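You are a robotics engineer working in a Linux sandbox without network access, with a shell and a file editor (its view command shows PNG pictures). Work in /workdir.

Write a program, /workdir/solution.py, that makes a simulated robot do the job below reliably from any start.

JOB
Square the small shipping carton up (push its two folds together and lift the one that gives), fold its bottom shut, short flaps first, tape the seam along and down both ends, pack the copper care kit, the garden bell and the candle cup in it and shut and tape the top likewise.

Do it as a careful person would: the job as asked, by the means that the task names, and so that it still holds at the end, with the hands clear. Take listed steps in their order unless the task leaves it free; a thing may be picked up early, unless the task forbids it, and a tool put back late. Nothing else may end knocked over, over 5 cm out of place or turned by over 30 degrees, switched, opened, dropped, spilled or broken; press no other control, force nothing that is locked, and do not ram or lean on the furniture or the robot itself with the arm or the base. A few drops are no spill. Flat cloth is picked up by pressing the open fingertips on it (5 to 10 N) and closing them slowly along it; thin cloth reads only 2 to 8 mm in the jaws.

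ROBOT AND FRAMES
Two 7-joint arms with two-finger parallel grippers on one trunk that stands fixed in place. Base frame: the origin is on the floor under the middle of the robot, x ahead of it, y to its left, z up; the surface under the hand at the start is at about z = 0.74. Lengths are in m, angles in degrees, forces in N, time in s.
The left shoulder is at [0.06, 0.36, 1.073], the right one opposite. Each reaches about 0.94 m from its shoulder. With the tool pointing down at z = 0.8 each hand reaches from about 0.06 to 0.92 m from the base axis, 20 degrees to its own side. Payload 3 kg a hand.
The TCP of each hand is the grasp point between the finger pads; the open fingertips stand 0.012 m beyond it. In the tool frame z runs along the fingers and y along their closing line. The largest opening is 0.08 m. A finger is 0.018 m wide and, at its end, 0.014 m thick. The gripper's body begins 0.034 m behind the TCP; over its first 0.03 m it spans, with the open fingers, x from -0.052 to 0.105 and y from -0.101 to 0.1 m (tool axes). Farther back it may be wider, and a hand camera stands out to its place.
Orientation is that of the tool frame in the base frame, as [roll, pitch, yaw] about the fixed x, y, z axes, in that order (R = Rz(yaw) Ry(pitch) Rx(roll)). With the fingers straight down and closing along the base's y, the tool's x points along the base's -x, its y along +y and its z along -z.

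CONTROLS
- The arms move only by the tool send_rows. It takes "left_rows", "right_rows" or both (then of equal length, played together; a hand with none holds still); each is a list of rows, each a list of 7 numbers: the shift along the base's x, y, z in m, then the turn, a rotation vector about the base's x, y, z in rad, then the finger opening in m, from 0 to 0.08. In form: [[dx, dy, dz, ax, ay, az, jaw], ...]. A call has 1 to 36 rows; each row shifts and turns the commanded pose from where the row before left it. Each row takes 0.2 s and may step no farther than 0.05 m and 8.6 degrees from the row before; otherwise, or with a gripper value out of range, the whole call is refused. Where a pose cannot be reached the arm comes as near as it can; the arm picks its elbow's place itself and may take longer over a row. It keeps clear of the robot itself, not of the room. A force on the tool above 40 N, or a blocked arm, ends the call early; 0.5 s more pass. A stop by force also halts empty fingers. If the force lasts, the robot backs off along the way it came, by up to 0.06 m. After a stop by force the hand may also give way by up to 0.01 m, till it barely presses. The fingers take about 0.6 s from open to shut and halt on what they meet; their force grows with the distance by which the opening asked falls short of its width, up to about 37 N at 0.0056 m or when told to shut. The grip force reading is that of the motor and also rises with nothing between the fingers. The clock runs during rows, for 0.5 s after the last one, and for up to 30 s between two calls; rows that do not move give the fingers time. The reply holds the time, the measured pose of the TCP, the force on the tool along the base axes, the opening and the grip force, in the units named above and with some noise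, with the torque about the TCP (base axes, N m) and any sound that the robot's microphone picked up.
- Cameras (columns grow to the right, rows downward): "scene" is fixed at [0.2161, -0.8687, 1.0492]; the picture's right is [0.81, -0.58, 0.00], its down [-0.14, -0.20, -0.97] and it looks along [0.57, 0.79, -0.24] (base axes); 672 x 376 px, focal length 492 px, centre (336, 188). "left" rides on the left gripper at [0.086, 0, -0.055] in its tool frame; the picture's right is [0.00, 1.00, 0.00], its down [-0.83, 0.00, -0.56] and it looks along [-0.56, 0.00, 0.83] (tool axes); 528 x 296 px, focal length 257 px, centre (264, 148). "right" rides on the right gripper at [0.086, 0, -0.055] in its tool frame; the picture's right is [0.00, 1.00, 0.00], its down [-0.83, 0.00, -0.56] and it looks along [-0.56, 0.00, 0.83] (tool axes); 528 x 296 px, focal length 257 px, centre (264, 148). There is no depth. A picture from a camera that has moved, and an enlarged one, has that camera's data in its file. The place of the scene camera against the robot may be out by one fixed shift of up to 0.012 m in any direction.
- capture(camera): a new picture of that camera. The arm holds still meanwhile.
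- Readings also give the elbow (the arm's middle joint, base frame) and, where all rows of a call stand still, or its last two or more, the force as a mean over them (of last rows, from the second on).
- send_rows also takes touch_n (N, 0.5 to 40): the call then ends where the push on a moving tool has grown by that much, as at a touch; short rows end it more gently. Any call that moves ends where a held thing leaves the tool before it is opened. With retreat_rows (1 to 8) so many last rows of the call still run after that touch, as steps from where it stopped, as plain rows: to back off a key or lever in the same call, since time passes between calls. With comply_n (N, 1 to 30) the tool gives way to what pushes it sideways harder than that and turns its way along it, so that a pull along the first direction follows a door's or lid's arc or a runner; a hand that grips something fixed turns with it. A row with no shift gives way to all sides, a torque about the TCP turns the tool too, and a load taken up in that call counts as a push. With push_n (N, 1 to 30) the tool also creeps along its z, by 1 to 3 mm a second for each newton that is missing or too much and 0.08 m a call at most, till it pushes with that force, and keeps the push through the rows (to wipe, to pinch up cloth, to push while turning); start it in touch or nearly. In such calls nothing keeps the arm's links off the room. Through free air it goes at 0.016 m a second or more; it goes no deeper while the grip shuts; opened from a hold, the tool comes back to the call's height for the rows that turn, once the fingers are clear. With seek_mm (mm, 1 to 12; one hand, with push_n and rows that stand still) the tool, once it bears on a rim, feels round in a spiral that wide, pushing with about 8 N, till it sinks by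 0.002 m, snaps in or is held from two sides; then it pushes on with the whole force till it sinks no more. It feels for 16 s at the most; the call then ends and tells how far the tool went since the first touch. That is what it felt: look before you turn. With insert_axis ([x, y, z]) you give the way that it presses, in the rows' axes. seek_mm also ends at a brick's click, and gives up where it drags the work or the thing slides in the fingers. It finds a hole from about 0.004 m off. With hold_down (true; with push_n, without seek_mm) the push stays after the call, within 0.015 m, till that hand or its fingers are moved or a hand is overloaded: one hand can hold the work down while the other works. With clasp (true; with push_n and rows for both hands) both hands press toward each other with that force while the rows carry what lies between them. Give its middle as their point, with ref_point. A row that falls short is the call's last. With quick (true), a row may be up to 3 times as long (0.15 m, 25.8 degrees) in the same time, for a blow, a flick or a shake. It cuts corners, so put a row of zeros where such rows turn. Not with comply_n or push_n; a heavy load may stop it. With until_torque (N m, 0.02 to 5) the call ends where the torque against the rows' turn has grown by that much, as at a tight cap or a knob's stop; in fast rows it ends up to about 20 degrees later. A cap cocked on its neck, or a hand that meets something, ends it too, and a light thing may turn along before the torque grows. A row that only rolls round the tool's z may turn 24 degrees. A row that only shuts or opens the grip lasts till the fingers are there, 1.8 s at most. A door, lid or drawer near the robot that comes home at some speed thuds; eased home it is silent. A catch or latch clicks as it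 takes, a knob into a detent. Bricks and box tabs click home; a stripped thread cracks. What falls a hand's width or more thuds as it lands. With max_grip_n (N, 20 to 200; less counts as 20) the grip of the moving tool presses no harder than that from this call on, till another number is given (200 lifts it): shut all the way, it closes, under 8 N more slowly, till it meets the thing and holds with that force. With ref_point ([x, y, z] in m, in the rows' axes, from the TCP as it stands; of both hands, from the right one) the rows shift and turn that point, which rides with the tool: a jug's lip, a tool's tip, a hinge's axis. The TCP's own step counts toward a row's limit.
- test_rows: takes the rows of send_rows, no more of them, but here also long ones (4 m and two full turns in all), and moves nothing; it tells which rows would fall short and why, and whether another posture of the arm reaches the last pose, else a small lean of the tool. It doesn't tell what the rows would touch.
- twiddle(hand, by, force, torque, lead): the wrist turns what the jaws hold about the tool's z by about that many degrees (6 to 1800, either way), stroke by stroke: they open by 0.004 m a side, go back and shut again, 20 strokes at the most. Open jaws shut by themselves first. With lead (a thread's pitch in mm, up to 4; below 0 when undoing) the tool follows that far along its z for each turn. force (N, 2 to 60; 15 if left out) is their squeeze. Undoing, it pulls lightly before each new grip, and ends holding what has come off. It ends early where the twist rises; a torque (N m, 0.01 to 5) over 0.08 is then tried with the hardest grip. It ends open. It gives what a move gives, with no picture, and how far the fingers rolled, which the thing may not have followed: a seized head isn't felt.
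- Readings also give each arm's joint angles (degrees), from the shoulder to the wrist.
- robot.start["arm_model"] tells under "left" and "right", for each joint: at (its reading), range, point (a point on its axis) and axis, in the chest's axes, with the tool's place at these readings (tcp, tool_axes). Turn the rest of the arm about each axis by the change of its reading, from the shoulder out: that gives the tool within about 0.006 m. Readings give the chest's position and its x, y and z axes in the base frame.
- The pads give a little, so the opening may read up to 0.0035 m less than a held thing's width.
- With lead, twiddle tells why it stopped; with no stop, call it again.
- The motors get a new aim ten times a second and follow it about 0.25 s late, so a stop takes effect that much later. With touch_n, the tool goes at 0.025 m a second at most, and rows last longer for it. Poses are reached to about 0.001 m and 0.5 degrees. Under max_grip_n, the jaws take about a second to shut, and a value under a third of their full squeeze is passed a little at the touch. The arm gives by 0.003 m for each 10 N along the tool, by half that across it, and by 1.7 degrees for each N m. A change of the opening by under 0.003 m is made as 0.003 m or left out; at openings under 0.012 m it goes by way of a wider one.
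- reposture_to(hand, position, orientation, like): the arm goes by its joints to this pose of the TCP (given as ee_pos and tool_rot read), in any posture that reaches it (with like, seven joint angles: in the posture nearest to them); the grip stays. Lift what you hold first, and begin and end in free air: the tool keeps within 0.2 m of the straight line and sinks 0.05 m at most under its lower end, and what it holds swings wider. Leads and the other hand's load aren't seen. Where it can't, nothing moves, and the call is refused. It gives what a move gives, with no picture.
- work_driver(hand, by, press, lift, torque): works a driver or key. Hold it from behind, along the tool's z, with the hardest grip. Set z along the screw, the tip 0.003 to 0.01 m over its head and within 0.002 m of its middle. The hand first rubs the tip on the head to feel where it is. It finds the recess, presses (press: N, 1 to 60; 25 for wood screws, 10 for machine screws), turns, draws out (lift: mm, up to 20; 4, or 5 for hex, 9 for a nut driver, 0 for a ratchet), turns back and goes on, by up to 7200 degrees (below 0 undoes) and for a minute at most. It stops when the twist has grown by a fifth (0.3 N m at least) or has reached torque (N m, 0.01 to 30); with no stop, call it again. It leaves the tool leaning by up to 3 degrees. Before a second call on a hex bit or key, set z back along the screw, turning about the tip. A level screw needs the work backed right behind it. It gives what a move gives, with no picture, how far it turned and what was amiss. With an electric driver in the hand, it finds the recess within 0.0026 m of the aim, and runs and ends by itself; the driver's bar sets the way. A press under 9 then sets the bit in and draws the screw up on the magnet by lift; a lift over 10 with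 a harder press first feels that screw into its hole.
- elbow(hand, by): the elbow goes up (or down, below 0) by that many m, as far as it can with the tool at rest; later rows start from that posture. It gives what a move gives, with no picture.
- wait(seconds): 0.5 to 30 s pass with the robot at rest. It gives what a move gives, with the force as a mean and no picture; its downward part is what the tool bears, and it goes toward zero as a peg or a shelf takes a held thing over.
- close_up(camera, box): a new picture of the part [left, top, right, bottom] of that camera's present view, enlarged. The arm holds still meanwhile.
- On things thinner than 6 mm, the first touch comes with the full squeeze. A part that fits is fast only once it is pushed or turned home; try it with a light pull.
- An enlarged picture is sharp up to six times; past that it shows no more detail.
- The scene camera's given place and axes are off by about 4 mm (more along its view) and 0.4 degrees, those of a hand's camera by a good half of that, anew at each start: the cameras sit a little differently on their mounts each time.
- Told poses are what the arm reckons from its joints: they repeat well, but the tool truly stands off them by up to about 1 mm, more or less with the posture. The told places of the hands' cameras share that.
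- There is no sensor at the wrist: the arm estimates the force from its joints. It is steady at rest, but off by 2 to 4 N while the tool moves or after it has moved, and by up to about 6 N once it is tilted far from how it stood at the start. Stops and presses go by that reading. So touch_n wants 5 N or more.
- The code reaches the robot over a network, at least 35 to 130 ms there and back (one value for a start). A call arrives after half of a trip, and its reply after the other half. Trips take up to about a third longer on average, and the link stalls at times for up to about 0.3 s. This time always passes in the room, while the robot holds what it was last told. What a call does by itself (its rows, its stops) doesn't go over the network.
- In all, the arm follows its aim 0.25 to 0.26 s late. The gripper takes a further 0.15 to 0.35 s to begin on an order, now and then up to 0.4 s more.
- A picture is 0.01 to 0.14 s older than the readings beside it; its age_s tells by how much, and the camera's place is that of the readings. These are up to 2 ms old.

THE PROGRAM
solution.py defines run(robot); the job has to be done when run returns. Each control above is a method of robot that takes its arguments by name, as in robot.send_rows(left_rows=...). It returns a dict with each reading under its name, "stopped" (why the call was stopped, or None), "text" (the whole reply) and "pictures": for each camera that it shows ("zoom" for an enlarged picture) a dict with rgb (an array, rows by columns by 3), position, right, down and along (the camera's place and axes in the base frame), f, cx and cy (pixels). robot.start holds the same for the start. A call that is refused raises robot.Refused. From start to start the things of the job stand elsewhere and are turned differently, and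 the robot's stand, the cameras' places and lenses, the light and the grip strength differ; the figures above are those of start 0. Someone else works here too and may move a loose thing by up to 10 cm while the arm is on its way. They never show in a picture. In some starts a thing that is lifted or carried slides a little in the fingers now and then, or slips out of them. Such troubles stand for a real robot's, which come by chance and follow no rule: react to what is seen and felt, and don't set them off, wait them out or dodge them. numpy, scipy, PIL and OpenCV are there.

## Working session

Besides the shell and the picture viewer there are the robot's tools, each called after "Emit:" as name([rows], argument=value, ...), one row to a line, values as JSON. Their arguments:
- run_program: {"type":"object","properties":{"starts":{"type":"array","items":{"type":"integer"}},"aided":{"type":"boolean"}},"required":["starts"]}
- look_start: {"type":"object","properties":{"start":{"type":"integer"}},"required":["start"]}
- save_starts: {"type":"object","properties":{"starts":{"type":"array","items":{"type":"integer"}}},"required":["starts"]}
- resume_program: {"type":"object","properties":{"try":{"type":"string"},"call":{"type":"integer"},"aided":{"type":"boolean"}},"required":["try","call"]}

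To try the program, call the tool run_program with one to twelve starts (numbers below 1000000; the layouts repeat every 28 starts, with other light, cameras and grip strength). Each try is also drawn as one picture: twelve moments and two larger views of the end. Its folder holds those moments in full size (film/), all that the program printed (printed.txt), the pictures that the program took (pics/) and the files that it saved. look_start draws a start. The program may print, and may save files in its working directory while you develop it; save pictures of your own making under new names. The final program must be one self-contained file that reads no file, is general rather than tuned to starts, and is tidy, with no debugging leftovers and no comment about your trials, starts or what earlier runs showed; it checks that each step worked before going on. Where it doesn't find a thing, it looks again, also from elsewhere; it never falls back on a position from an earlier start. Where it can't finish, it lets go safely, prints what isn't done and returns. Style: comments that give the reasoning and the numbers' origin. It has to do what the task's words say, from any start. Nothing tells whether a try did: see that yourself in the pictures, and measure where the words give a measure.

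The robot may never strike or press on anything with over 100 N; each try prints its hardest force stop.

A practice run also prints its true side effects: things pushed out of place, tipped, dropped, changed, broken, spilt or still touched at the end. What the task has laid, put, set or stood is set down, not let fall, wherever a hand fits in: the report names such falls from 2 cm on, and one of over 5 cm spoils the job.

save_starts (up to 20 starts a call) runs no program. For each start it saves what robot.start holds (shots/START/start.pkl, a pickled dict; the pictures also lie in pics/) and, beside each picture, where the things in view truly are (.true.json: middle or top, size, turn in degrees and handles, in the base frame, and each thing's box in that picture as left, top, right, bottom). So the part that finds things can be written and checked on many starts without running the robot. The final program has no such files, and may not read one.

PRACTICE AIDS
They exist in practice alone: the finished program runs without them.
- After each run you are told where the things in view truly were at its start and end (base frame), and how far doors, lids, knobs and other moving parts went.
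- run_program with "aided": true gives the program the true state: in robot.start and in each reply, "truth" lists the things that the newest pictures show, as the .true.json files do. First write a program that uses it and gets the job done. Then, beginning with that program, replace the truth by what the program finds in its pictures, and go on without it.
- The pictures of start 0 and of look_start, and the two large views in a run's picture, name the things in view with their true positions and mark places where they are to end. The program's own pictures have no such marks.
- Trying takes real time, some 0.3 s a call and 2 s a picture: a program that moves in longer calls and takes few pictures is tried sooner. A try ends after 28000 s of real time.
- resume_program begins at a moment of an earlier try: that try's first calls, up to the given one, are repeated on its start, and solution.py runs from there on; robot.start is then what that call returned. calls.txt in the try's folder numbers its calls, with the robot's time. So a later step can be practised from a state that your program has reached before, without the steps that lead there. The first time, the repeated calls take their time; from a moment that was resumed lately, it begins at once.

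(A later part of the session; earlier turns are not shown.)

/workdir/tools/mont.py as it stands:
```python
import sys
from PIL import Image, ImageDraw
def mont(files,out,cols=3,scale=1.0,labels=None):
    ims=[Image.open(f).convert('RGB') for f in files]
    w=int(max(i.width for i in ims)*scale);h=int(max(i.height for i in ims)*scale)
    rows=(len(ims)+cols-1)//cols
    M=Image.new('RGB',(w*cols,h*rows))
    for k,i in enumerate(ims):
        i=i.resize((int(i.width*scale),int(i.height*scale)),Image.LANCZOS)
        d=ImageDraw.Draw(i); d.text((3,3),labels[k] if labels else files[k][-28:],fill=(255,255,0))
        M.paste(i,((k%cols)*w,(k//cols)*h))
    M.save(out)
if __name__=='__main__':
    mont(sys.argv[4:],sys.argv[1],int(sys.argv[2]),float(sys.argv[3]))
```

Emit:
resume_program(try="034_start20", call=137, aided=true)

```text
start 20: the program ran to its end; ended at 232 s after 30 calls; force stops 0; side effects: ship gun is still touched; picture: runs/038_start20/film.png
truly, at the start (base frame, m): small shipping carton middle [0.69, -0.075, 0.742], turned -90.0 degrees; copper care kit middle [0.715, 0.345, 0.756], turned 86.0 degrees; small shipping carton inside top [0.64, -0.075, 0.818], turned -90.0 degrees; garden bell middle [0.826, 0.197, 0.765], turned -48.0 degrees; candle cup middle [0.55, 0.226, 0.759], turned -122.0 degrees; small shipping carton back bottom flap middle [0.596, -0.225, 0.751], turned to 0.0 degrees (shut 90.0, open 0.0); small shipping carton right bottom flap middle [0.6, -0.26, 0.744], turned to -0.0 degrees (shut 90.0, open 0.0); small shipping carton front bottom flap middle [0.596, -0.075, 0.742], turned to 0.0 degrees (shut 90.0, open 0.0); small shipping carton back wall middle [0.69, -0.225, 0.751], turned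 to 178.0 degrees (shut 90.0, open 0.0); small shipping carton left bottom flap middle [0.6, -0.04, 0.748], turned to 0.0 degrees (shut 90.0, open 0.0); small shipping carton right wall middle [0.69, -0.26, 0.744], turned to 2.0 degrees (shut 90.0, open 0.0); small shipping carton left wall middle [0.69, -0.04, 0.748], turned to 2.0 degrees (shut 90.0, open 0.0); small shipping carton back top flap middle [0.784, -0.225, 0.751], turned to 0.0 degrees (shut 90.0, open 0.0); small shipping carton right top flap middle [0.78, -0.26, 0.744], turned to -0.0 degrees (shut 90.0, open 0.0); small shipping carton front top flap middle [0.784, -0.075, 0.742], turned to 0.0 degrees (shut 90.0, open 0.0); small shipping carton left top flap middle [0.78, -0.04, 0.748], turned to 0.0 degrees (shut 90.0, open 0.0)
truly, at the end (base frame, m): small shipping carton middle [0.671, -0.045, 0.878], turned 180.0 degrees; copper care kit middle [0.715, 0.345, 0.756], turned 86.0 degrees; small shipping carton inside top [0.668, -0.121, 0.927], turned 180.0 degrees; candle cup middle [0.55, 0.226, 0.759], turned -122.0 degrees; red tape gun middle [0.447, -0.125, 1.039], turned -11.0 degrees; small shipping carton left bottom flap middle [0.738, -0.12, 0.931], turned to 93.3 degrees (shut 90.0, open 0.0); small shipping carton left wall middle [0.779, -0.122, 0.884], turned to 87.4 degrees (shut 90.0, open 0.0); small shipping carton front bottom flap middle [0.667, -0.083, 0.933], turned to 90.4 degrees (shut 90.0, open 0.0); small shipping carton back bottom flap middle [0.661, -0.16, 0.933], turned to 90.5 degrees (shut 90.0, open 0.0); small shipping carton left top flap middle [0.784, -0.122, 0.794], turned to -0.0 degrees (shut 90.0, open 0.0); small shipping carton right bottom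 flap middle [0.591, -0.123, 0.92], turned to 97.1 degrees (shut 90.0, open 0.0); small shipping carton right wall middle [0.556, -0.121, 0.871], turned to 87.4 degrees (shut 90.0, open 0.0); small shipping carton front top flap middle [0.676, -0.045, 0.784], turned to 0.4 degrees (shut 90.0, open 0.0); small shipping carton back wall middle [0.664, -0.198, 0.878], turned to 92.6 degrees (shut 90.0, open 0.0); small shipping carton right top flap middle [0.561, -0.121, 0.781], turned to 0.0 degrees (shut 90.0, open 0.0); carton leaflet middle [1.029, -0.15, 0.873], turned -90.0 degrees
truly, parts that move: small shipping carton back bottom flap turns from 90 (shut) to 0 (open) degrees: 0 at the start, 0 to 90.5 on the way, 90.5 at the end; small shipping carton right bottom flap turns from 90 (shut) to 0 (open) degrees: -0 at the start, -0 to 97.1 on the way, 97.1 at the end; small shipping carton front bottom flap turns from 90 (shut) to 0 (open) degrees: 0 at the start, 0 to 90.4 on the way, 90.4 at the end; small shipping carton back wall turns from 90 (shut) to 0 (open) degrees: 178 at the start, 92.6 to 178 on the way, 92.6 at the end; small shipping carton left bottom flap turns from 90 (shut) to 0 (open) degrees: 0 at the start, 0 to 93.3 on the way, 93.3 at the end; small shipping carton right wall turns from 90 (shut) to 0 (open) degrees: 2 at the start, 2 to 87.4 on the way, 87.4 at the end; small shipping carton left wall turns from 90 (shut) to 0 (open) degrees: 2 at the start, 2 to 87.4 on the way, 87.4 at the end; small shipping carton back top flap turns from 90 (shut) to 0 (open) degrees: 0 at the start, 0 to 0.9 on the way, 0.9 at the end
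9 112 159 51 -10 -164)
 gun tilt H [-0.5 -1.2 -4.4] C [92.4 17.9 -2.1] -2.0 89 gap 0.0223 24.7
   NOTE heard: rip
[214] (-0.1, 0.005) R p=(0.4390 -0.1164 1.0804) e=(-0.9 0.1 -1.4) eR=1.2 F=(4.6 1.3 2.1) T=(-0.04 -0.45 0.05) g=0.0223 q=(-82 74 113 165 48 -15 -165)
  <> c=[0.679, -0.044, 0.871] yaw=180.0 tilt=90 
[215] (-0.112, 0.004) R p=(0.4280 -0.1169 1.0796) e=(0.1 -0.4 -1.2) eR=1.4 F=(4.7 1.7 2.9) T=(0.01 -0.47 -0.09) g=0.0223 q=(-82 75 114 166 48 -17 -164)
  <> c=[0.678, -0.044, 0.872] yaw=180.0 tilt=90 
[216] (-0.119, -0.002) R p=(0.4204 -0.1170 1.0743) e=(-0.5 -0.5 -0.5) eR=1.7 F=(3.5 2.9 4.1) T=(-0.02 -0.91 -0.10) g=0.0229 q=(-82 78 113 167 51 -19 -169)
  <> c=[0.679, -0.044, 0.872] yaw=180.0 tilt=90 
[218] (-0.121, -0.01) R p=(0.4176 -0.1169 1.0672) e=(-1.3 -0.4 0.4) eR=1.9 F=(-0.7 2.9 6.7) T=(0.18 -0.90 -0.16) g=0.0238 q=(-81 79 112 168 49 -20 -169)
  <> c=[0.679, -0.044, 0.871] yaw=180.0 tilt=90 
[219] (-0.116, -0.025) R p=(0.4238 -0.1168 1.0525) e=(-0.1 -0.3 0.7) eR=2.2 F=(1.5 2.2 5.5) T=(-0.13 -1.05 -0.04) g=0.0259 q=(-80 81 108 168 46 -21 -171)
  <> c=[0.679, -0.044, 0.871] yaw=180.0 tilt=90 
[221] (-0.111, -0.04) R p=(0.4281 -0.1161 1.0370) e=(-0.8 0.4 0.2) eR=2.4 F=(1.8 2.2 5.9) T=(-0.03 -1.06 -0.17) g=0.0281 q=(-79 82 104 168 44 -22 -172)
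  <> c=[0.679, -0.044, 0.871] yaw=180.0 tilt=90 
[223] (-0.106, -0.06) R p=(0.4326 -0.1164 1.0176) e=(-1.3 0.1 0.8) eR=2.7 F=(0.6 2.8 6.8) T=(-0.28 -1.20 -0.22) g=0.031 q=(-78 84 99 167 40 -23 -174)
  <> c=[0.679, -0.044, 0.871] yaw=180.0 tilt=90 
 gun down H [  0.9 -15.   -8.8] C [81.2 35.8  2.2] -8.0 79 gap 0.031 25.3
[225] -0.12 R p=(0.4524 -0.1162 1.0431) e=(-0.9 0.3 1.4) eR=2.7 F=(1.8 2.5 7.0) T=(-0.15 -1.43 -0.07) g=0.0329 q=(-81 68 108 161 52 -9 -162)
  <> c=[0.679, -0.045, 0.871] yaw=180.0 tilt=90 
[226] -0.135 R p=(0.4382 -0.1172 1.0423) e=(-0.1 -0.7 0.6) eR=2.8 F=(3.3 1.7 6.5) T=(-0.09 -1.23 -0.03) g=0.0329 q=(-82 70 109 163 52 -11 -161)
  <> c=[0.679, -0.045, 0.871] yaw=180.0 tilt=90 
[228] -0.15 R p=(0.4227 -0.1173 1.0424) e=(-0.6 -0.8 0.7) eR=2.6 F=(4.0 2.5 7.0) T=(-0.35 -1.36 -0.15) g=0.0329 q=(-83 71 110 166 52 -12 -160)
  <> c=[0.679, -0.045, 0.871] yaw=180.0 tilt=90 
[229] -0.18 R p=(0.3927 -0.1172 1.0423) e=(-0.6 -0.7 0.6) eR=2.5 F=(3.4 1.2 6.6) T=(-0.29 -1.38 -0.20) g=0.0329 q=(-83 75 113 170 57 -17 -163)
  <> c=[0.671, -0.045, 0.878] yaw=180.0 tilt=90 
   NOTE left hand out of reach, approached as far as the arm can: row 6 (row 6: the arm is stretched; short by 0.025 m and 6.0 degrees)
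```

```bash
cd /workdir; head -22 runs/038*/printed.txt; tail -2 runs/038*/calls.txt | cut -c1-100; python3 tools/mont.py v/a.png 3 0.9 $(ls runs/038*/pics/*zoom.png runs/038*/pics/*left.png | sort | tail -9)
```

```text
   NOTE heard: rip
   NOTE heard: rip
[211] tilt R p=(0.4701 -0.1163 1.0863) e=(0.0 0.2 -1.1) eR=0.8 F=(4.1 1.8 1.2) T=(-0.01 -0.28 0.00) g=0.0223 q=(-81 69 112 159 51 -10 -164)
 gun tilt H [-0.5 -1.2 -4.4] C [92.4 17.9 -2.1] -2.0 89 gap 0.0223 24.7
   NOTE heard: rip
[214] (-0.1, 0.005) R p=(0.4390 -0.1164 1.0804) e=(-0.9 0.1 -1.4) eR=1.2 F=(4.6 1.3 2.1) T=(-0.04 -0.45 0.05) g=0.0223 q=(-82 74 113 165 48 -15 -165)
  <> c=[0.679, -0.044, 0.871] yaw=180.0 tilt=90 
[215] (-0.112, 0.004) R p=(0.4280 -0.1169 1.0796) e=(0.1 -0.4 -1.2) eR=1.4 F=(4.7 1.7 2.9) T=(0.01 -0.47 -0.09) g=0.0223 q=(-82 75 114 166 48 -17 -164)
  <> c=[0.678, -0.044, 0.872] yaw=180.0 tilt=90 
[216] (-0.119, -0.002) R p=(0.4204 -0.1170 1.0743) e=(-0.5 -0.5 -0.5) eR=1.7 F=(3.5 2.9 4.1) T=(-0.02 -0.91 -0.10) g=0.0229 q=(-82 78 113 167 51 -19 -169)
  <> c=[0.679, -0.044, 0.872] yaw=180.0 tilt=90 
[218] (-0.121, -0.01) R p=(0.4176 -0.1169 1.0672) e=(-1.3 -0.4 0.4) eR=1.9 F=(-0.7 2.9 6.7) T=(0.18 -0.90 -0.16) g=0.0238 q=(-81 79 112 168 49 -20 -169)
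  <> c=[0.679, -0.044, 0.871] yaw=180.0 tilt=90 
[219] (-0.116, -0.025) R p=(0.4238 -0.1168 1.0525) e=(-0.1 -0.3 0.7) eR=2.2 F=(1.5 2.2 5.5) T=(-0.13 -1.05 -0.04) g=0.0259 q=(-80 81 108 168 46 -21 -171)
  <> c=[0.679, -0.044, 0.871] yaw=180.0 tilt=90 
[221] (-0.111, -0.04) R p=(0.4281 -0.1161 1.0370) e=(-0.8 0.4 0.2) eR=2.4 F=(1.8 2.2 5.9) T=(-0.03 -1.06 -0.17) g=0.0281 q=(-79 82 104 168 44 -22 -172)
  <> c=[0.679, -0.044, 0.871] yaw=180.0 tilt=90 
[223] (-0.106, -0.06) R p=(0.4326 -0.1164 1.0176) e=(-1.3 0.1 0.8) eR=2.7 F=(0.6 2.8 6.8) T=(-0.28 -1.20 -0.22) g=0.031 q=(-78 84 99 167 40 -23 -174)
  <> c=[0.679, -0.044, 0.871] yaw=180.0 tilt=90 
 gun down H [  0.9 -15.   -8.8] C [81.2 35.8  2.2] -8.0 79 gap 0.031 25.3
[225] -0.12 R p=(0.4524 -0.1162 1.0431) e=(-0.9 0.3 1.4) eR=2.7 F=(1.8 2.5 7.0) T=(-0.15 -1.43 -0.07) g=0.0329 q=(-81 68 108 161 52 -9 -162)
  <> c=[0.679, -0.045, 0.871] yaw=180.0 tilt=90 
166 231.6 s send_rows
167 231.7 s capture
```

View /workdir/v/a.png

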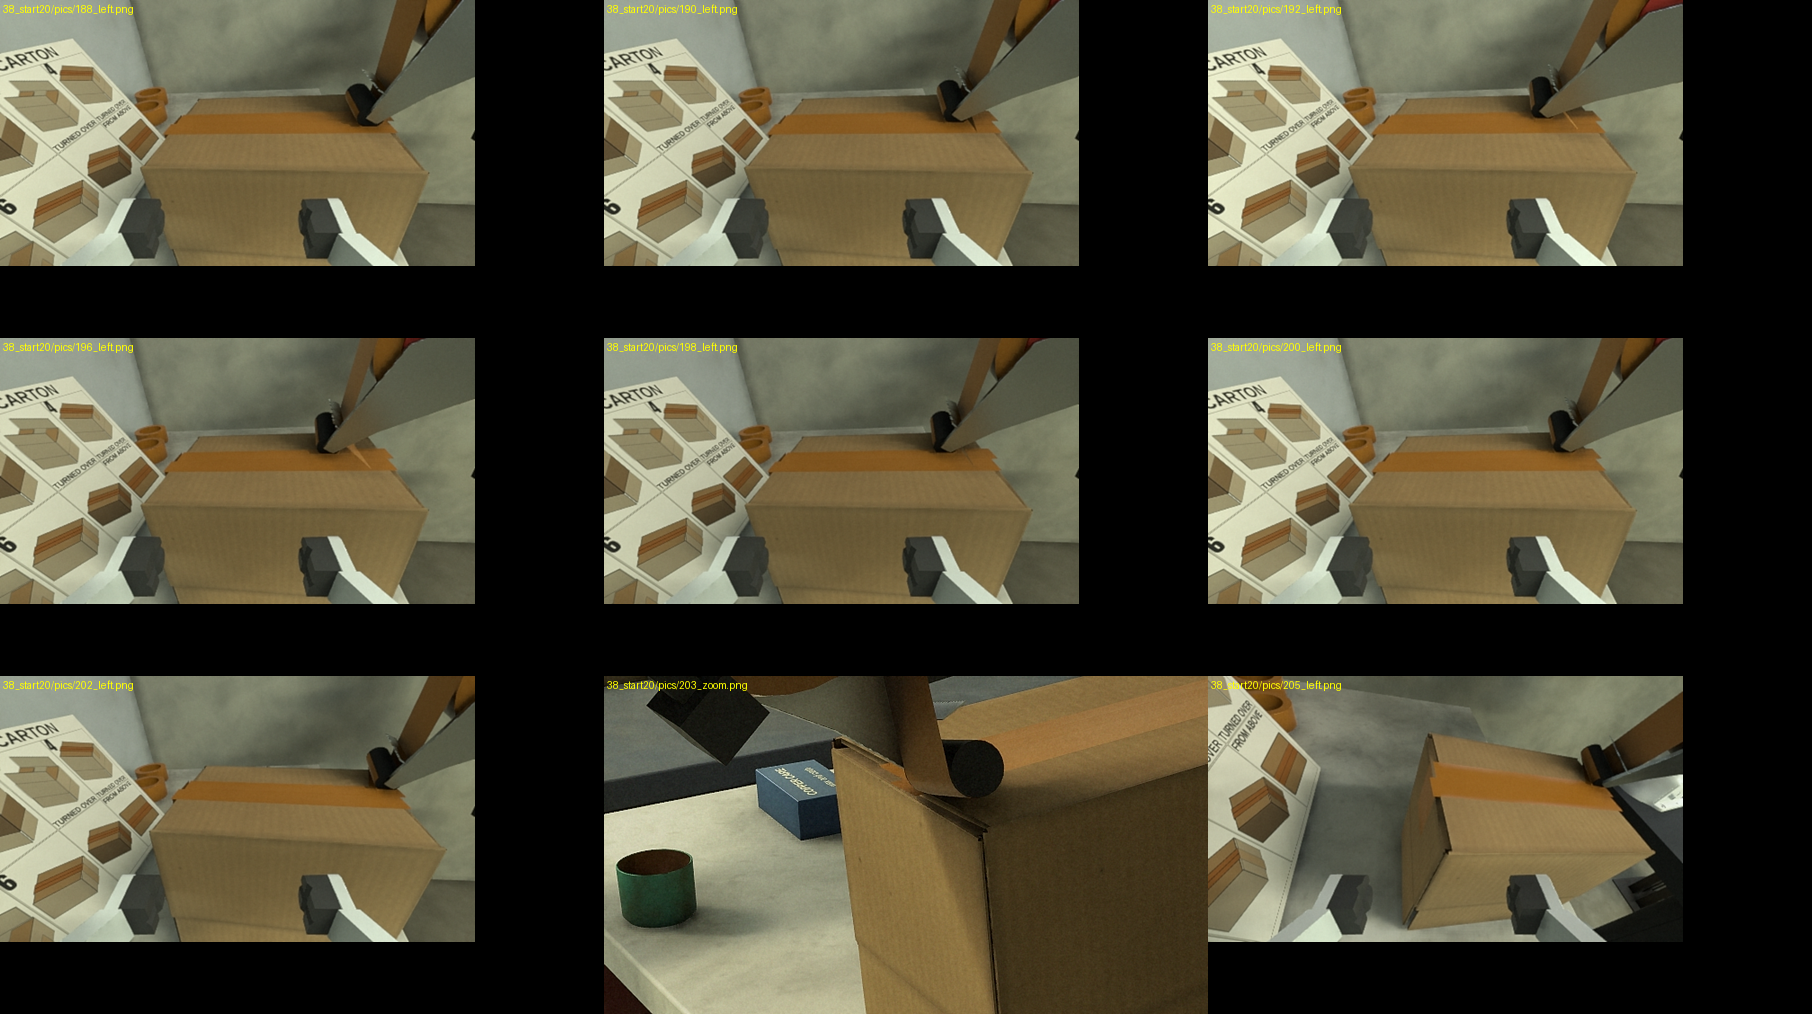

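```bash
cd /workdir && ls && ls ex tools runs && cat tools/lib0.py
```

```text
__pycache__
ex
pics
runs
shots
solution.py
start0
tools
v
ex:
e1.py
e10.py
e11.py
e12.py
e13.py
e14.py
e15.py
e16.py
e17.py
e18.py
e19.py
e2.py
e20.py
e21.py
e22.py
e23.py
e24.py
e3.py
e4.py
e5.py
e6.py
e7.py
e8.py
e9.py

runs:
003_start0
004_start0
005_start0
006_start0
007_start0
008_start4
009_start19
010_start20
011_start20
012_start20
013_start20
014_start20
015_start20
016_start20
017_start20
018_start20
019_start20
020_start20
021_start20
022_start20
023_start20
024_start20
025_start20
026_start20
027_start20
028_start20
029_start20
030_start20
031_start20
032_start20
033_start20
034_start20
035_start20
036_start20
037_start20
038_start20

tools:
geo.py
k1.py
k2.py
k3.py
k4.py
kin.py
last.sh
lay.py
lib0.py
mk.sh
mont.py
ortho.py
pv.py
import numpy as np, time
from scipy.spatial.transform import Rotation as Rot
from PIL import Image
np.set_printoptions(precision=4,suppress=True,linewidth=160)
def A(*a): return np.array(a if len(a)>1 else a[0],float)
def unit(v): v=np.asarray(v,float); return v/np.linalg.norm(v)
def rv(v): return Rot.from_rotvec(v).as_matrix()
def rot(axis,deg): return rv(unit(axis)*np.radians(deg))
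def logR(R): return Rot.from_matrix(R).as_rotvec()
def frame(z,y=None,x=None):
    z=unit(z)
    if y is not None:
        y=np.asarray(y,float); y=unit(y-z*(y@z)); x=np.cross(y,z)
    else:
        x=np.asarray(x,float); x=unit(x-z*(x@z)); y=np.cross(z,x)
    return np.column_stack([x,y,z])
DOWN=np.diag([-1.,1,-1])
EX,EY,EZ=np.eye(3)
class Bot:
    def __init__(s,robot):
        s.r=robot; s.last=robot.start; s.cmd={}; s.jaw={}; s.truth={}
        s.note(robot.start)
        for h in 'LR': s.cmd[h]=s.pose(h); s.jaw[h]=s.gap(h)
    def n(s,h): return {'L':'left','R':'right'}[h]
    def note(s,r):
        if 'left_ee_pos' in r: s.last=r
        for t in r.get('truth',[]) or []: s.truth[t['name'].replace('small shipping carton','c').strip()]=t
        return r
    def pose(s,h): return A(s.last[s.n(h)+'_ee_pos']),Rot.from_euler('xyz',s.last[s.n(h)+'_tool_rot'],degrees=True).as_matrix()
    def gap(s,h): return s.last[s.n(h)+'_finger_gap']
    def force(s,h): return A(s.last[s.n(h)+'_ft_force'])
    def q(s,h): return A(s.last[s.n(h)+'_joint angles'])
    def show(s,tag,hs='LR',q=False):
        for h in hs:
            p,R=s.pose(h)
            f=lambda v,n=1:'('+' '.join(f'{x:.{n}f}' for x in v)+')'
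            print(f"[{s.last['time']:.0f}] {tag} {h} p={f(p,4)} e={f((p-s.cmd[h][0])*1000)} eR={np.degrees(np.linalg.norm(logR(R@s.cmd[h][1].T))):.1f} F={f(s.force(h))} T={f(s.last[s.n(h)+'_torque'],2)} g={s.gap(h)}"+(f" q={f(s.q(h),0)}" if q else ''))
    def path(s,v=0.2,w=35,**kw):
        """kw: L=[(p,R,jaw)...], R=[...] waypoints, same count; None entries keep."""
        way={h:kw.pop(h) for h in 'LR' if h in kw}
        cur={h:(s.cmd[h][0].copy(),s.cmd[h][1].copy(),s.jaw[h]) for h in way}
        seq={h:[] for h in way}
        for k in range(len(next(iter(way.values())))):
            tg={};n=1
            for h in way:
                t=list(way[h][k])+[None]*3
                tg[h]=tuple(cur[h][i] if t[i] is None else t[i] for i in range(3))
                n=max(n,np.ceil(np.linalg.norm(tg[h][0]-cur[h][0])/min(v*0.2,0.049)-1e-6),np.ceil(np.degrees(np.linalg.norm(logR(tg[h][1]@cur[h][1].T)))/min(w*0.2,8.4)-1e-6))
            n=int(n)
            for h in way:
                dp=(tg[h][0]-cur[h][0])/n; dr=logR(tg[h][1]@cur[h][1].T)/n
                for i in range(n): seq[h].append(list(dp)+list(dr)+[float(tg[h][2])])
                cur[h]=tg[h]
        N=len(next(iter(seq.values())))
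        for i in range(0,N,36):
            r=s.note(s.r.send_rows(**{s.n(h)+'_rows':[[float(x) for x in row] for row in seq[h][i:i+36]] for h in way},**kw))
            for h in way:
                p,R=s.cmd[h]
                for row in seq[h][i:i+36]: p=p+row[:3]; R=rv(row[3:6])@R
                s.cmd[h]=(p,R); s.jaw[h]=seq[h][i:i+36][-1][6]
            if r['stopped']:
                print('STOPPED',r['stopped'][:90])
                for h in way: s.cmd[h]=s.pose(h)
                return r
            extra=[l for l in r['text'].split('\n') if not l.startswith(('left_','right_','chest','time','left joints','right joints'))]
            extra=[l for l in extra if not l.startswith('stops so far')]
            if extra: print('   NOTE',' | '.join(extra))
            if 'commanded pose is now' in r['text'] or 'short' in r['text']:
                for h in way: s.cmd[h]=s.pose(h)
                return r
        return r
    def go(s,h,p=None,R=None,jaw=None,**kw): return s.path(**{h:[(None if p is None else A(p),R,jaw)]},**kw)
    def cap(s,cam):
        r=s.note(s.r.capture(camera=cam)); return r['pictures'][cam]
    def zoom(s,cam,box):
        r=s.note(s.r.close_up(camera=cam,box=[int(b) for b in box])); return r['pictures']['zoom']
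    def repost(s,h,p,R,like=None):
        kw={} if like is None else {'like':[float(x) for x in like]}
        r=s.note(s.r.reposture_to(hand=s.n(h),position=[float(x) for x in p],orientation=[float(x) for x in Rot.from_matrix(R).as_euler('xyz',degrees=True)],**kw))
        s.cmd[h]=(A(p),R); return r
def proj(pic,P):
    d=np.asarray(P,float)-A(pic['position'])
    z=d@A(pic['along'])
    return np.stack([pic['cx']+pic['f']*(d@A(pic['right']))/z,pic['cy']+pic['f']*(d@A(pic['down']))/z],-1)
CAMP=A(0.086,0,-0.055); CAMZ=unit([-0.5625,0,0.8268])
def campose(eye,target,right):
    """tool pose that puts hand camera at eye looking at target"""
    C=frame(A(target)-A(eye),y=right)      # x = up
    Ct=frame(CAMZ,y=[0,1,0])
    R=C@Ct.T
    return A(eye)-R@CAMP,R
def cstate(b,tag='',cam='scene',only=None):
    b.truth={}
    if cam: b.cap(cam)
    T=b.truth; c=T.get('c')
    s=f"  <{tag}> "
    if c: s+=f"c={c['centre']} yaw={c['yaw']} tilt={c['tilt']} "
    for k,t in sorted(T.items()):
        if 'now' in t and (only is None or only in k): s+=''.join(w[0] for w in k.split()[1:])+f"={t['now']:.1f} "
    print(s)
def szoom(b,P,half=0.06):
    pic=b.r.start['pictures'].get('scene') or b.scene
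    u=proj(pic,P); d=np.linalg.norm(A(P)-A(pic['position'])); w=pic['f']*half/d
    return b.zoom('scene',[max(0,u[0]-w*1.78),max(0,u[1]-w),min(672,u[0]+w*1.78),min(376,u[1]+w)])
def hzoom(b,h,P,z=3):
    p,R=b.pose(h); C=R@frame(CAMZ,y=[0,1,0])
    pic=dict(position=p+R@CAMP,along=C[:,2],right=C[:,1],down=-C[:,0],f=257,cx=264,cy=148)
    u=np.clip(proj(pic,P),[264/z,148/z],[528-264/z,296-148/z])
    return b.zoom(b.n(h),[u[0]-264/z,u[1]-148/z,u[0]+264/z,u[1]+148/z])
def pick_gun(b,du=0.035):
    for k in range(3):
        b.go('R',A(0.65,-0.5,0.98),DOWN,0.05); b.cap('right')
        t=b.truth['red tape gun']; H=A(t['handles'][0]); u=unit(A(t['centre'])-H); u=rot(EZ,-np.degrees(np.arctan2(18,94)))@u
        G=frame(EZ,x=u); R=G@DOWN; p=H+u*du
        b.path(R=[(p+EZ*0.08,R),(p,)],v=0.15); b.go('R',jaw=0.0)
        r=b.go('R',p+EZ*0.12,v=0.06)
        if b.gap('R')>0.015: return p,R
    raise Exception('no gun')
ROLLER=A(0.2368,-0.0324,0)
def grip(phi=26,du=0.04,w=-0.005):
    return A(du,0,w),frame(A(np.sin(np.radians(phi)),0,-np.cos(np.radians(phi))),x=EX)
def gunG(t,th):
    "gun axes: travel along -t, nose tilted th toward +t"
    return frame(np.cross(t,EZ),x=t*np.sin(np.radians(th))-EZ*np.cos(np.radians(th)))
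def gtool(G,roller,g): return roller+G@(g[0]-ROLLER),G@g[1]
def gunrep(b,g,tag='',cam='right'):
    if cam: b.truth.pop('red tape gun',None); b.cap(cam)
    t=b.truth.get('red tape gun')
    if not t: print('gun unseen'); return
    p,R=b.pose('R'); G=R@g[1].T; o=p-G@g[0]
    print(' gun',tag,'H',(G.T@(A(t['handles'][0])-o)*1000).round(1),'C',(G.T@(A(t['centre'])-o)*1000).round(1),t.get('yaw'),t.get('tilt'),'gap',b.gap('R'),b.last['right_grip_force'])
def pick2(b,g):
    b.go('R',A(0.65,-0.5,0.98),DOWN,0.05); b.cap('right')
    t=b.truth['red tape gun']; H=A(t['handles'][0]); u=unit(A(t['centre'])-H); u=rot(EZ,-np.degrees(np.arctan2(18,94)))@u
    G=frame(EZ,x=u); R=G@g[1]; p=H+G@g[0]
    q=b.q('R'); b.go('R',R=rot(EZ,-90)@DOWN,w=42); 
    if b.q('R')[6]>q[6]: b.go('R',R=DOWN,w=42); b.go('R',R=rot(EZ,90)@DOWN,w=42)
    b.go('R',p+EZ*0.1,R,w=42); b.show('pre','R',True)
    b.go('R',p+EZ*0.01,v=0.15); b.go('R',p,v=0.03); b.show('at','R'); b.go('R',jaw=0.0); b.show('shut','R'); gunrep(b,g,'shut')
    b.go('R',p+EZ*0.12,v=0.06); gunrep(b,g,'up')
    return p,R
def cframe(b):
    c=A(b.truth['c']['centre']); c[2]=0.74; yaw=b.truth['c']['yaw']
    a=rot(EZ,yaw+90)@EX; l=np.cross(EZ,a)
    return (lambda x,y,z: c+a*x+l*y+EZ*z),a,l
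TIP=A(-0.009,0,0.012)
def tcp(p,R): return p-R@TIP
def square(b):
    P,a,l=cframe(b)
    RL=rot(a,-5)@frame(-EZ,x=l); RR=rot(a,5)@frame(-EZ,x=-l)
    b.path(L=[(tcp(P(0,0.125,0.08),RL),RL,0.05)],R=[(tcp(P(0,-0.275,0.08),RR),RR,0.05)])
    b.path(L=[(tcp(P(0,0.115,0.0019),RL),RL)],R=[(tcp(P(0,-0.265,0.0098),RR),RR)],v=0.08)
    b.path(L=[(tcp(P(0,0.102,0.0019),RL),)],R=[(tcp(P(0,-0.252,0.0098),RR),)],v=0.02)
    def C(th,pre=0,dz=0): t=np.radians(th); return P(0,-0.11-0.15*np.cos(t)+pre,0.0036+0.001+0.15*np.sin(t)+dz)
    b.path(L=[(tcp(P(0,0.102+k,0.0019),RL),) for k in (0,0,.004,.008,.012)],R=[(tcp(C(th,pre),RR),) for th,pre in ((5,.008),(10,.006),(15,.003),(20,.001),(30,0.0))],v=0.04)
    RL2=rot(a,-33)@frame(-EZ,x=l)
    b.go('L',P(0,0.121,0.0005)-RL2@A(0.009,0,0.012),RL2,v=0.03)
    return P,a,l,C,RR
def boxpose(b):
    "centre, seam direction (left wall -> right wall or so)"
    L=A(b.truth['c left wall']['centre']); R=A(b.truth['c right wall']['centre'])
    return (L+R)/2,unit((L-R)*A(1,1,0))
```

```bash
cd /workdir && for f in e13 e18 e19 e20 e21 e24; do echo "=== $f"; cat ex/$f.py; done
```

```text
=== e13
def run(robot):
    b=Bot(robot); cstate(b,'0',only='left wall')
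    P,a,l=cframe(b); th=np.radians(b.truth['c left wall']['now'])
    h0=0.108; c0=P(0,-0.075/np.tan(th),0.0786)
    Rs={};offs={}
    for h,sg in (('L',1),('R',-1)):
        Rs[h]=rot(a,-sg*75)@frame(-EZ,x=sg*l); offs[h]=-a*0.02+EZ*(h0-0.0786)-l*(h0-0.0786)/np.tan(th)
    def pose(h,c,Q,gap): sg=1 if h=='L' else -1; return (tcp(c+Q@(offs[h]+l*sg*(0.1136+gap)),Q@Rs[h]),Q@Rs[h],0.03)
    def both(seq,**k): return b.path(**{h:[pose(h,*s) for s in seq] for h in 'LR'},**k)
    I=np.eye(3)
    both([(c0+EZ*0.1,I,0.04),(c0,I,0.015)]); b.show('pre',q=True)
    both([(c0,I,-0.0035)],v=0.02); b.show('clasp'); cstate(b,'clasp',only='left wall')
    c1=A(0.68,-0.1,0.74+0.1305)
    both([(c0+EZ*0.04,I,-0.0035)]+[(c1+EZ*0.035,rot(l,t),-0.0035) for t in (30,60,90)],v=0.1,w=25); b.show('turned',q=True); cstate(b,'turned',only='left wall')
    Q=rot(l,90)
    both([(c1+EZ*0.001,Q,-0.0035)],v=0.04); b.show('down')
    both([(c1+EZ*0.001,Q,0.02)],v=0.03); cstate(b,'free')
    b.path(L=[(b.cmd['L'][0]+EY*0.05+EZ*0.15,)],R=[(b.cmd['R'][0]-EY*0.05+EZ*0.15,)])
    b.path(L=[(A(0.6,0.15,1.1),DOWN)],R=[(A(0.6,-0.35,1.1),DOWN)]); b.show('end',q=True); cstate(b,'end'); print(b.truth['c inside'])
=== e18
def run(robot):
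    b=Bot(robot); cstate(b,'0',only='bottom')
    C=(A(b.truth['c left wall']['centre'])+A(b.truth['c right wall']['centre']))/2; l=EY; s=EX
    zs=C[2]+0.052
    def pose(h,d,u,jaw=0.08):
        sg=1 if h=='L' else -1
        return A(C[0],C[1],zs+u+0.012)+l*sg*(0.11-d+jaw/2),DOWN,jaw
    def both(seq,**k): return b.path(**{h:[pose(h,*x) for x in seq] for h in 'LR'},**k)
    both([(-0.035,0.1),(-0.035,0.055)]); b.show('pre',q=True)
    for x in ((0,0.055),(0.03,0.04),(0.03,0.0),(0.03,-0.02),(0.025,-0.036),(0.018,-0.036,0.04),(0.012,-0.036,0.025),(0.008,-0.036,0.014)):
        both([x],v=0.04); b.show(x); cstate(b,x,only='t bottom')
    b.cap('left')
    both([(0.025,-0.036,0.06),(0.03,0.05)],v=0.06); cstate(b,'rel',only='bottom')
    b.note(robot.wait(seconds=10)); cstate(b,'rel10',only='bottom')
=== e19
def run(robot):
    b=Bot(robot); cstate(b,'0',only='bottom')
    C,s=boxpose(b); n=np.cross(s,EZ); yw=np.degrees(np.arctan2(s[1],s[0]))
    b.path(L=[(A(0.62,0.25,1.08),)],R=[(A(0.7,-0.22,1.08),)])
    off=n*0.0768+EZ*0.118; R0=rot(EZ,yw)@DOWN
    b.go('R',C+off+EZ*0.05,R0,0.04); b.go('R',C+off,v=0.08); b.go('R',jaw=0); b.show('pinch','R',True)
    C1=A(0.68,-0.12,C[2])
    b.path(R=[(C+(C1-C)*t+rot(EZ,-t*yw)@off,rot(EZ,-t*yw)@R0) for t in np.arange(1,7)/6],v=0.1,w=25); b.go('R',jaw=0.04); b.go('R',b.cmd['R'][0]+EZ*0.06); cstate(b,'yawed',only='bottom')
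    C,s=boxpose(b); print(C,s); l=np.cross(EZ,s)
    zs=C[2]+0.0555
    def pose(h,i,u,tilt=45):
        sg=1 if h=='L' else -1
        R=rot(s,-sg*(90-tilt))@frame(-EZ,x=sg*l)
        p=A(C[0],C[1],zs+u)+l*sg*(0.075-i)
        return p-R@A(0.009,0,0.012),R,0.06
    def both(seq,**k): return b.path(**{h:[pose(h,*x) for x in seq] for h in 'LR'},**k)
    both([(-0.06,0.12),(-0.03,0.05)]); b.show('pre',q=True)
    for i,u in ((-0.005,0.05),(0.025,0.04),(0.045,0.02),(0.05,0.003),(0.05,0.0)):
        both([(i,u)],v=0.04); b.show((i,u)); cstate(b,(i,u),only='bottom')
    b.note(robot.wait(seconds=10))
    both([(0.045,0.025),(0.01,0.05),(-0.03,0.09)],v=0.06); cstate(b,'rel',only='bottom')
    C,s=boxpose(b); print(C,s); l=np.cross(EZ,s)
    RS=rot(l,-30)@frame(-EZ,y=l)
    def ps(x,u,jaw=0.08): return A(C[0],C[1],zs+u)+s*x-RS@A(0.009,0,0.012),RS,jaw
    b.path(R=[(A(0.65,-0.45,1.1),DOWN)],L=[ps(-0.08,0.1)]); b.show('preS','L',True)
    for u,j in ((0.03,0.08),(0.01,0.07),(0.002,0.06),(0.0,0.06)):
        b.path(L=[ps(-0.08,u,j)],v=0.05); b.show('S','L'); cstate(b,'S',only='bottom')
=== e20
def run(robot):
    b=Bot(robot); cstate(b,'0',only='bottom')
    C,s=boxpose(b); l=np.cross(EZ,s); print(C,s)
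    b.go('L',b.cmd['L'][0]-EZ*0.012,v=0.03); b.show('hold','L'); cstate(b,'hold',only='bottom')
    g=grip(); pick2(b,g)
    zt=C[2]+0.0555+0.0036
    def gp(x,z,th=0): return gtool(gunG(s,th),A(C[0],C[1],zt+z)+s*x,g)
    b.path(R=[(A(0.7,-0.4,1.15),)])
    p,R=gp(0.15,0.08); b.path(R=[(p-l*0.15,R),(p,)],w=30); b.show('over','R',True)
    b.path(R=[gp(0.14,-0.055)],v=0.08); b.show('by','R',True); gunrep(b,g,'by')
    for x in (0.128,0.124,0.120,0.116):
        b.path(R=[gp(x,-0.055)],v=0.02); b.show(x); cstate(b,x,only='bottom')
=== e21
def run(robot):
    b=Bot(robot); b.jaw['R']=0; b.cap('scene'); b.scene=b.last['pictures']['scene']
    C=A(0.68,-0.1225,0.871); s=EX; l=EY
    g=grip()
    zt=C[2]+0.0555+0.0036
    def gp(x,z,th=0): return gtool(gunG(s,th),A(C[0],C[1],zt+z)+s*x,g)
    b.cmd['R']=gp(0.116,-0.055)
    for x,z in ((0.116,-0.03),(0.116,-0.005),(0.112,0.005),(0.10,0.008),(0.08,0.008),(0.05,0.008),(0.02,0.008)):
        b.path(R=[gp(x,z)],v=0.03); b.show((x,z),'R')
    cstate(b,'mid',only='g bottom'); gunrep(b,g,'mid'); szoom(b,A(0.72,-0.12,0.93),0.06)
    b.go('L',b.cmd['L'][0]+EZ*0.05-EX*0.03,v=0.05); cstate(b,'Lfree',only='bottom'); b.cap('left')
    b.go('L',*campose(A(0.68,0.1,1.06),A(0.72,-0.12,0.93),-EX)); b.show('L','L',True); b.cap('left')
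    for x,z in ((-0.01,0.008),(-0.04,0.008)):
        b.path(R=[gp(x,z)],v=0.03); b.show((x,z),'R'); cstate(b,x,cam='left',only='bottom')
    print(b.truth.keys())
=== e24
def run(robot):
    b=Bot(robot); b.jaw['R']=0; b.scene=b.cap('scene')
    C=A(0.675,-0.1215,0.871); s=EX; l=EY
    g=grip()
    zt=C[2]+0.0555+0.0036
    def gp(x,z,th=0): return gtool(gunG(s,th),A(C[0],C[1],zt+z)+s*x,g)
    b.path(R=[gp(-0.04,0.007),gp(-0.06,0.007,25),gp(-0.075,0.006,50)],v=0.03,w=20); b.show('tilt','R',True); gunrep(b,g,'tilt')
    for x,z,th in ((-0.10,0.005,52),(-0.112,0.004,52),(-0.119,-0.002,52),(-0.121,-0.01,52),(-0.116,-0.025,52),(-0.111,-0.04,52),(-0.106,-0.06,52)):
        b.path(R=[gp(x,z,th)],v=0.02); b.show((x,z),'R',True); cstate(b,'',cam='left',only='none')
    gunrep(b,g,'down')
    for x in (-0.12,-0.135,-0.15,-0.18):
        b.path(R=[gp(x,-0.06,40)],v=0.03); b.show(x,'R',True); cstate(b,'',cam='left',only='none')
    szoom(b,A(0.56,-0.12,0.89),0.08)
    b.go('L',*campose(A(0.86,0.02,1.08),A(0.77,-0.12,0.9),-EX)); b.cap('left')
```

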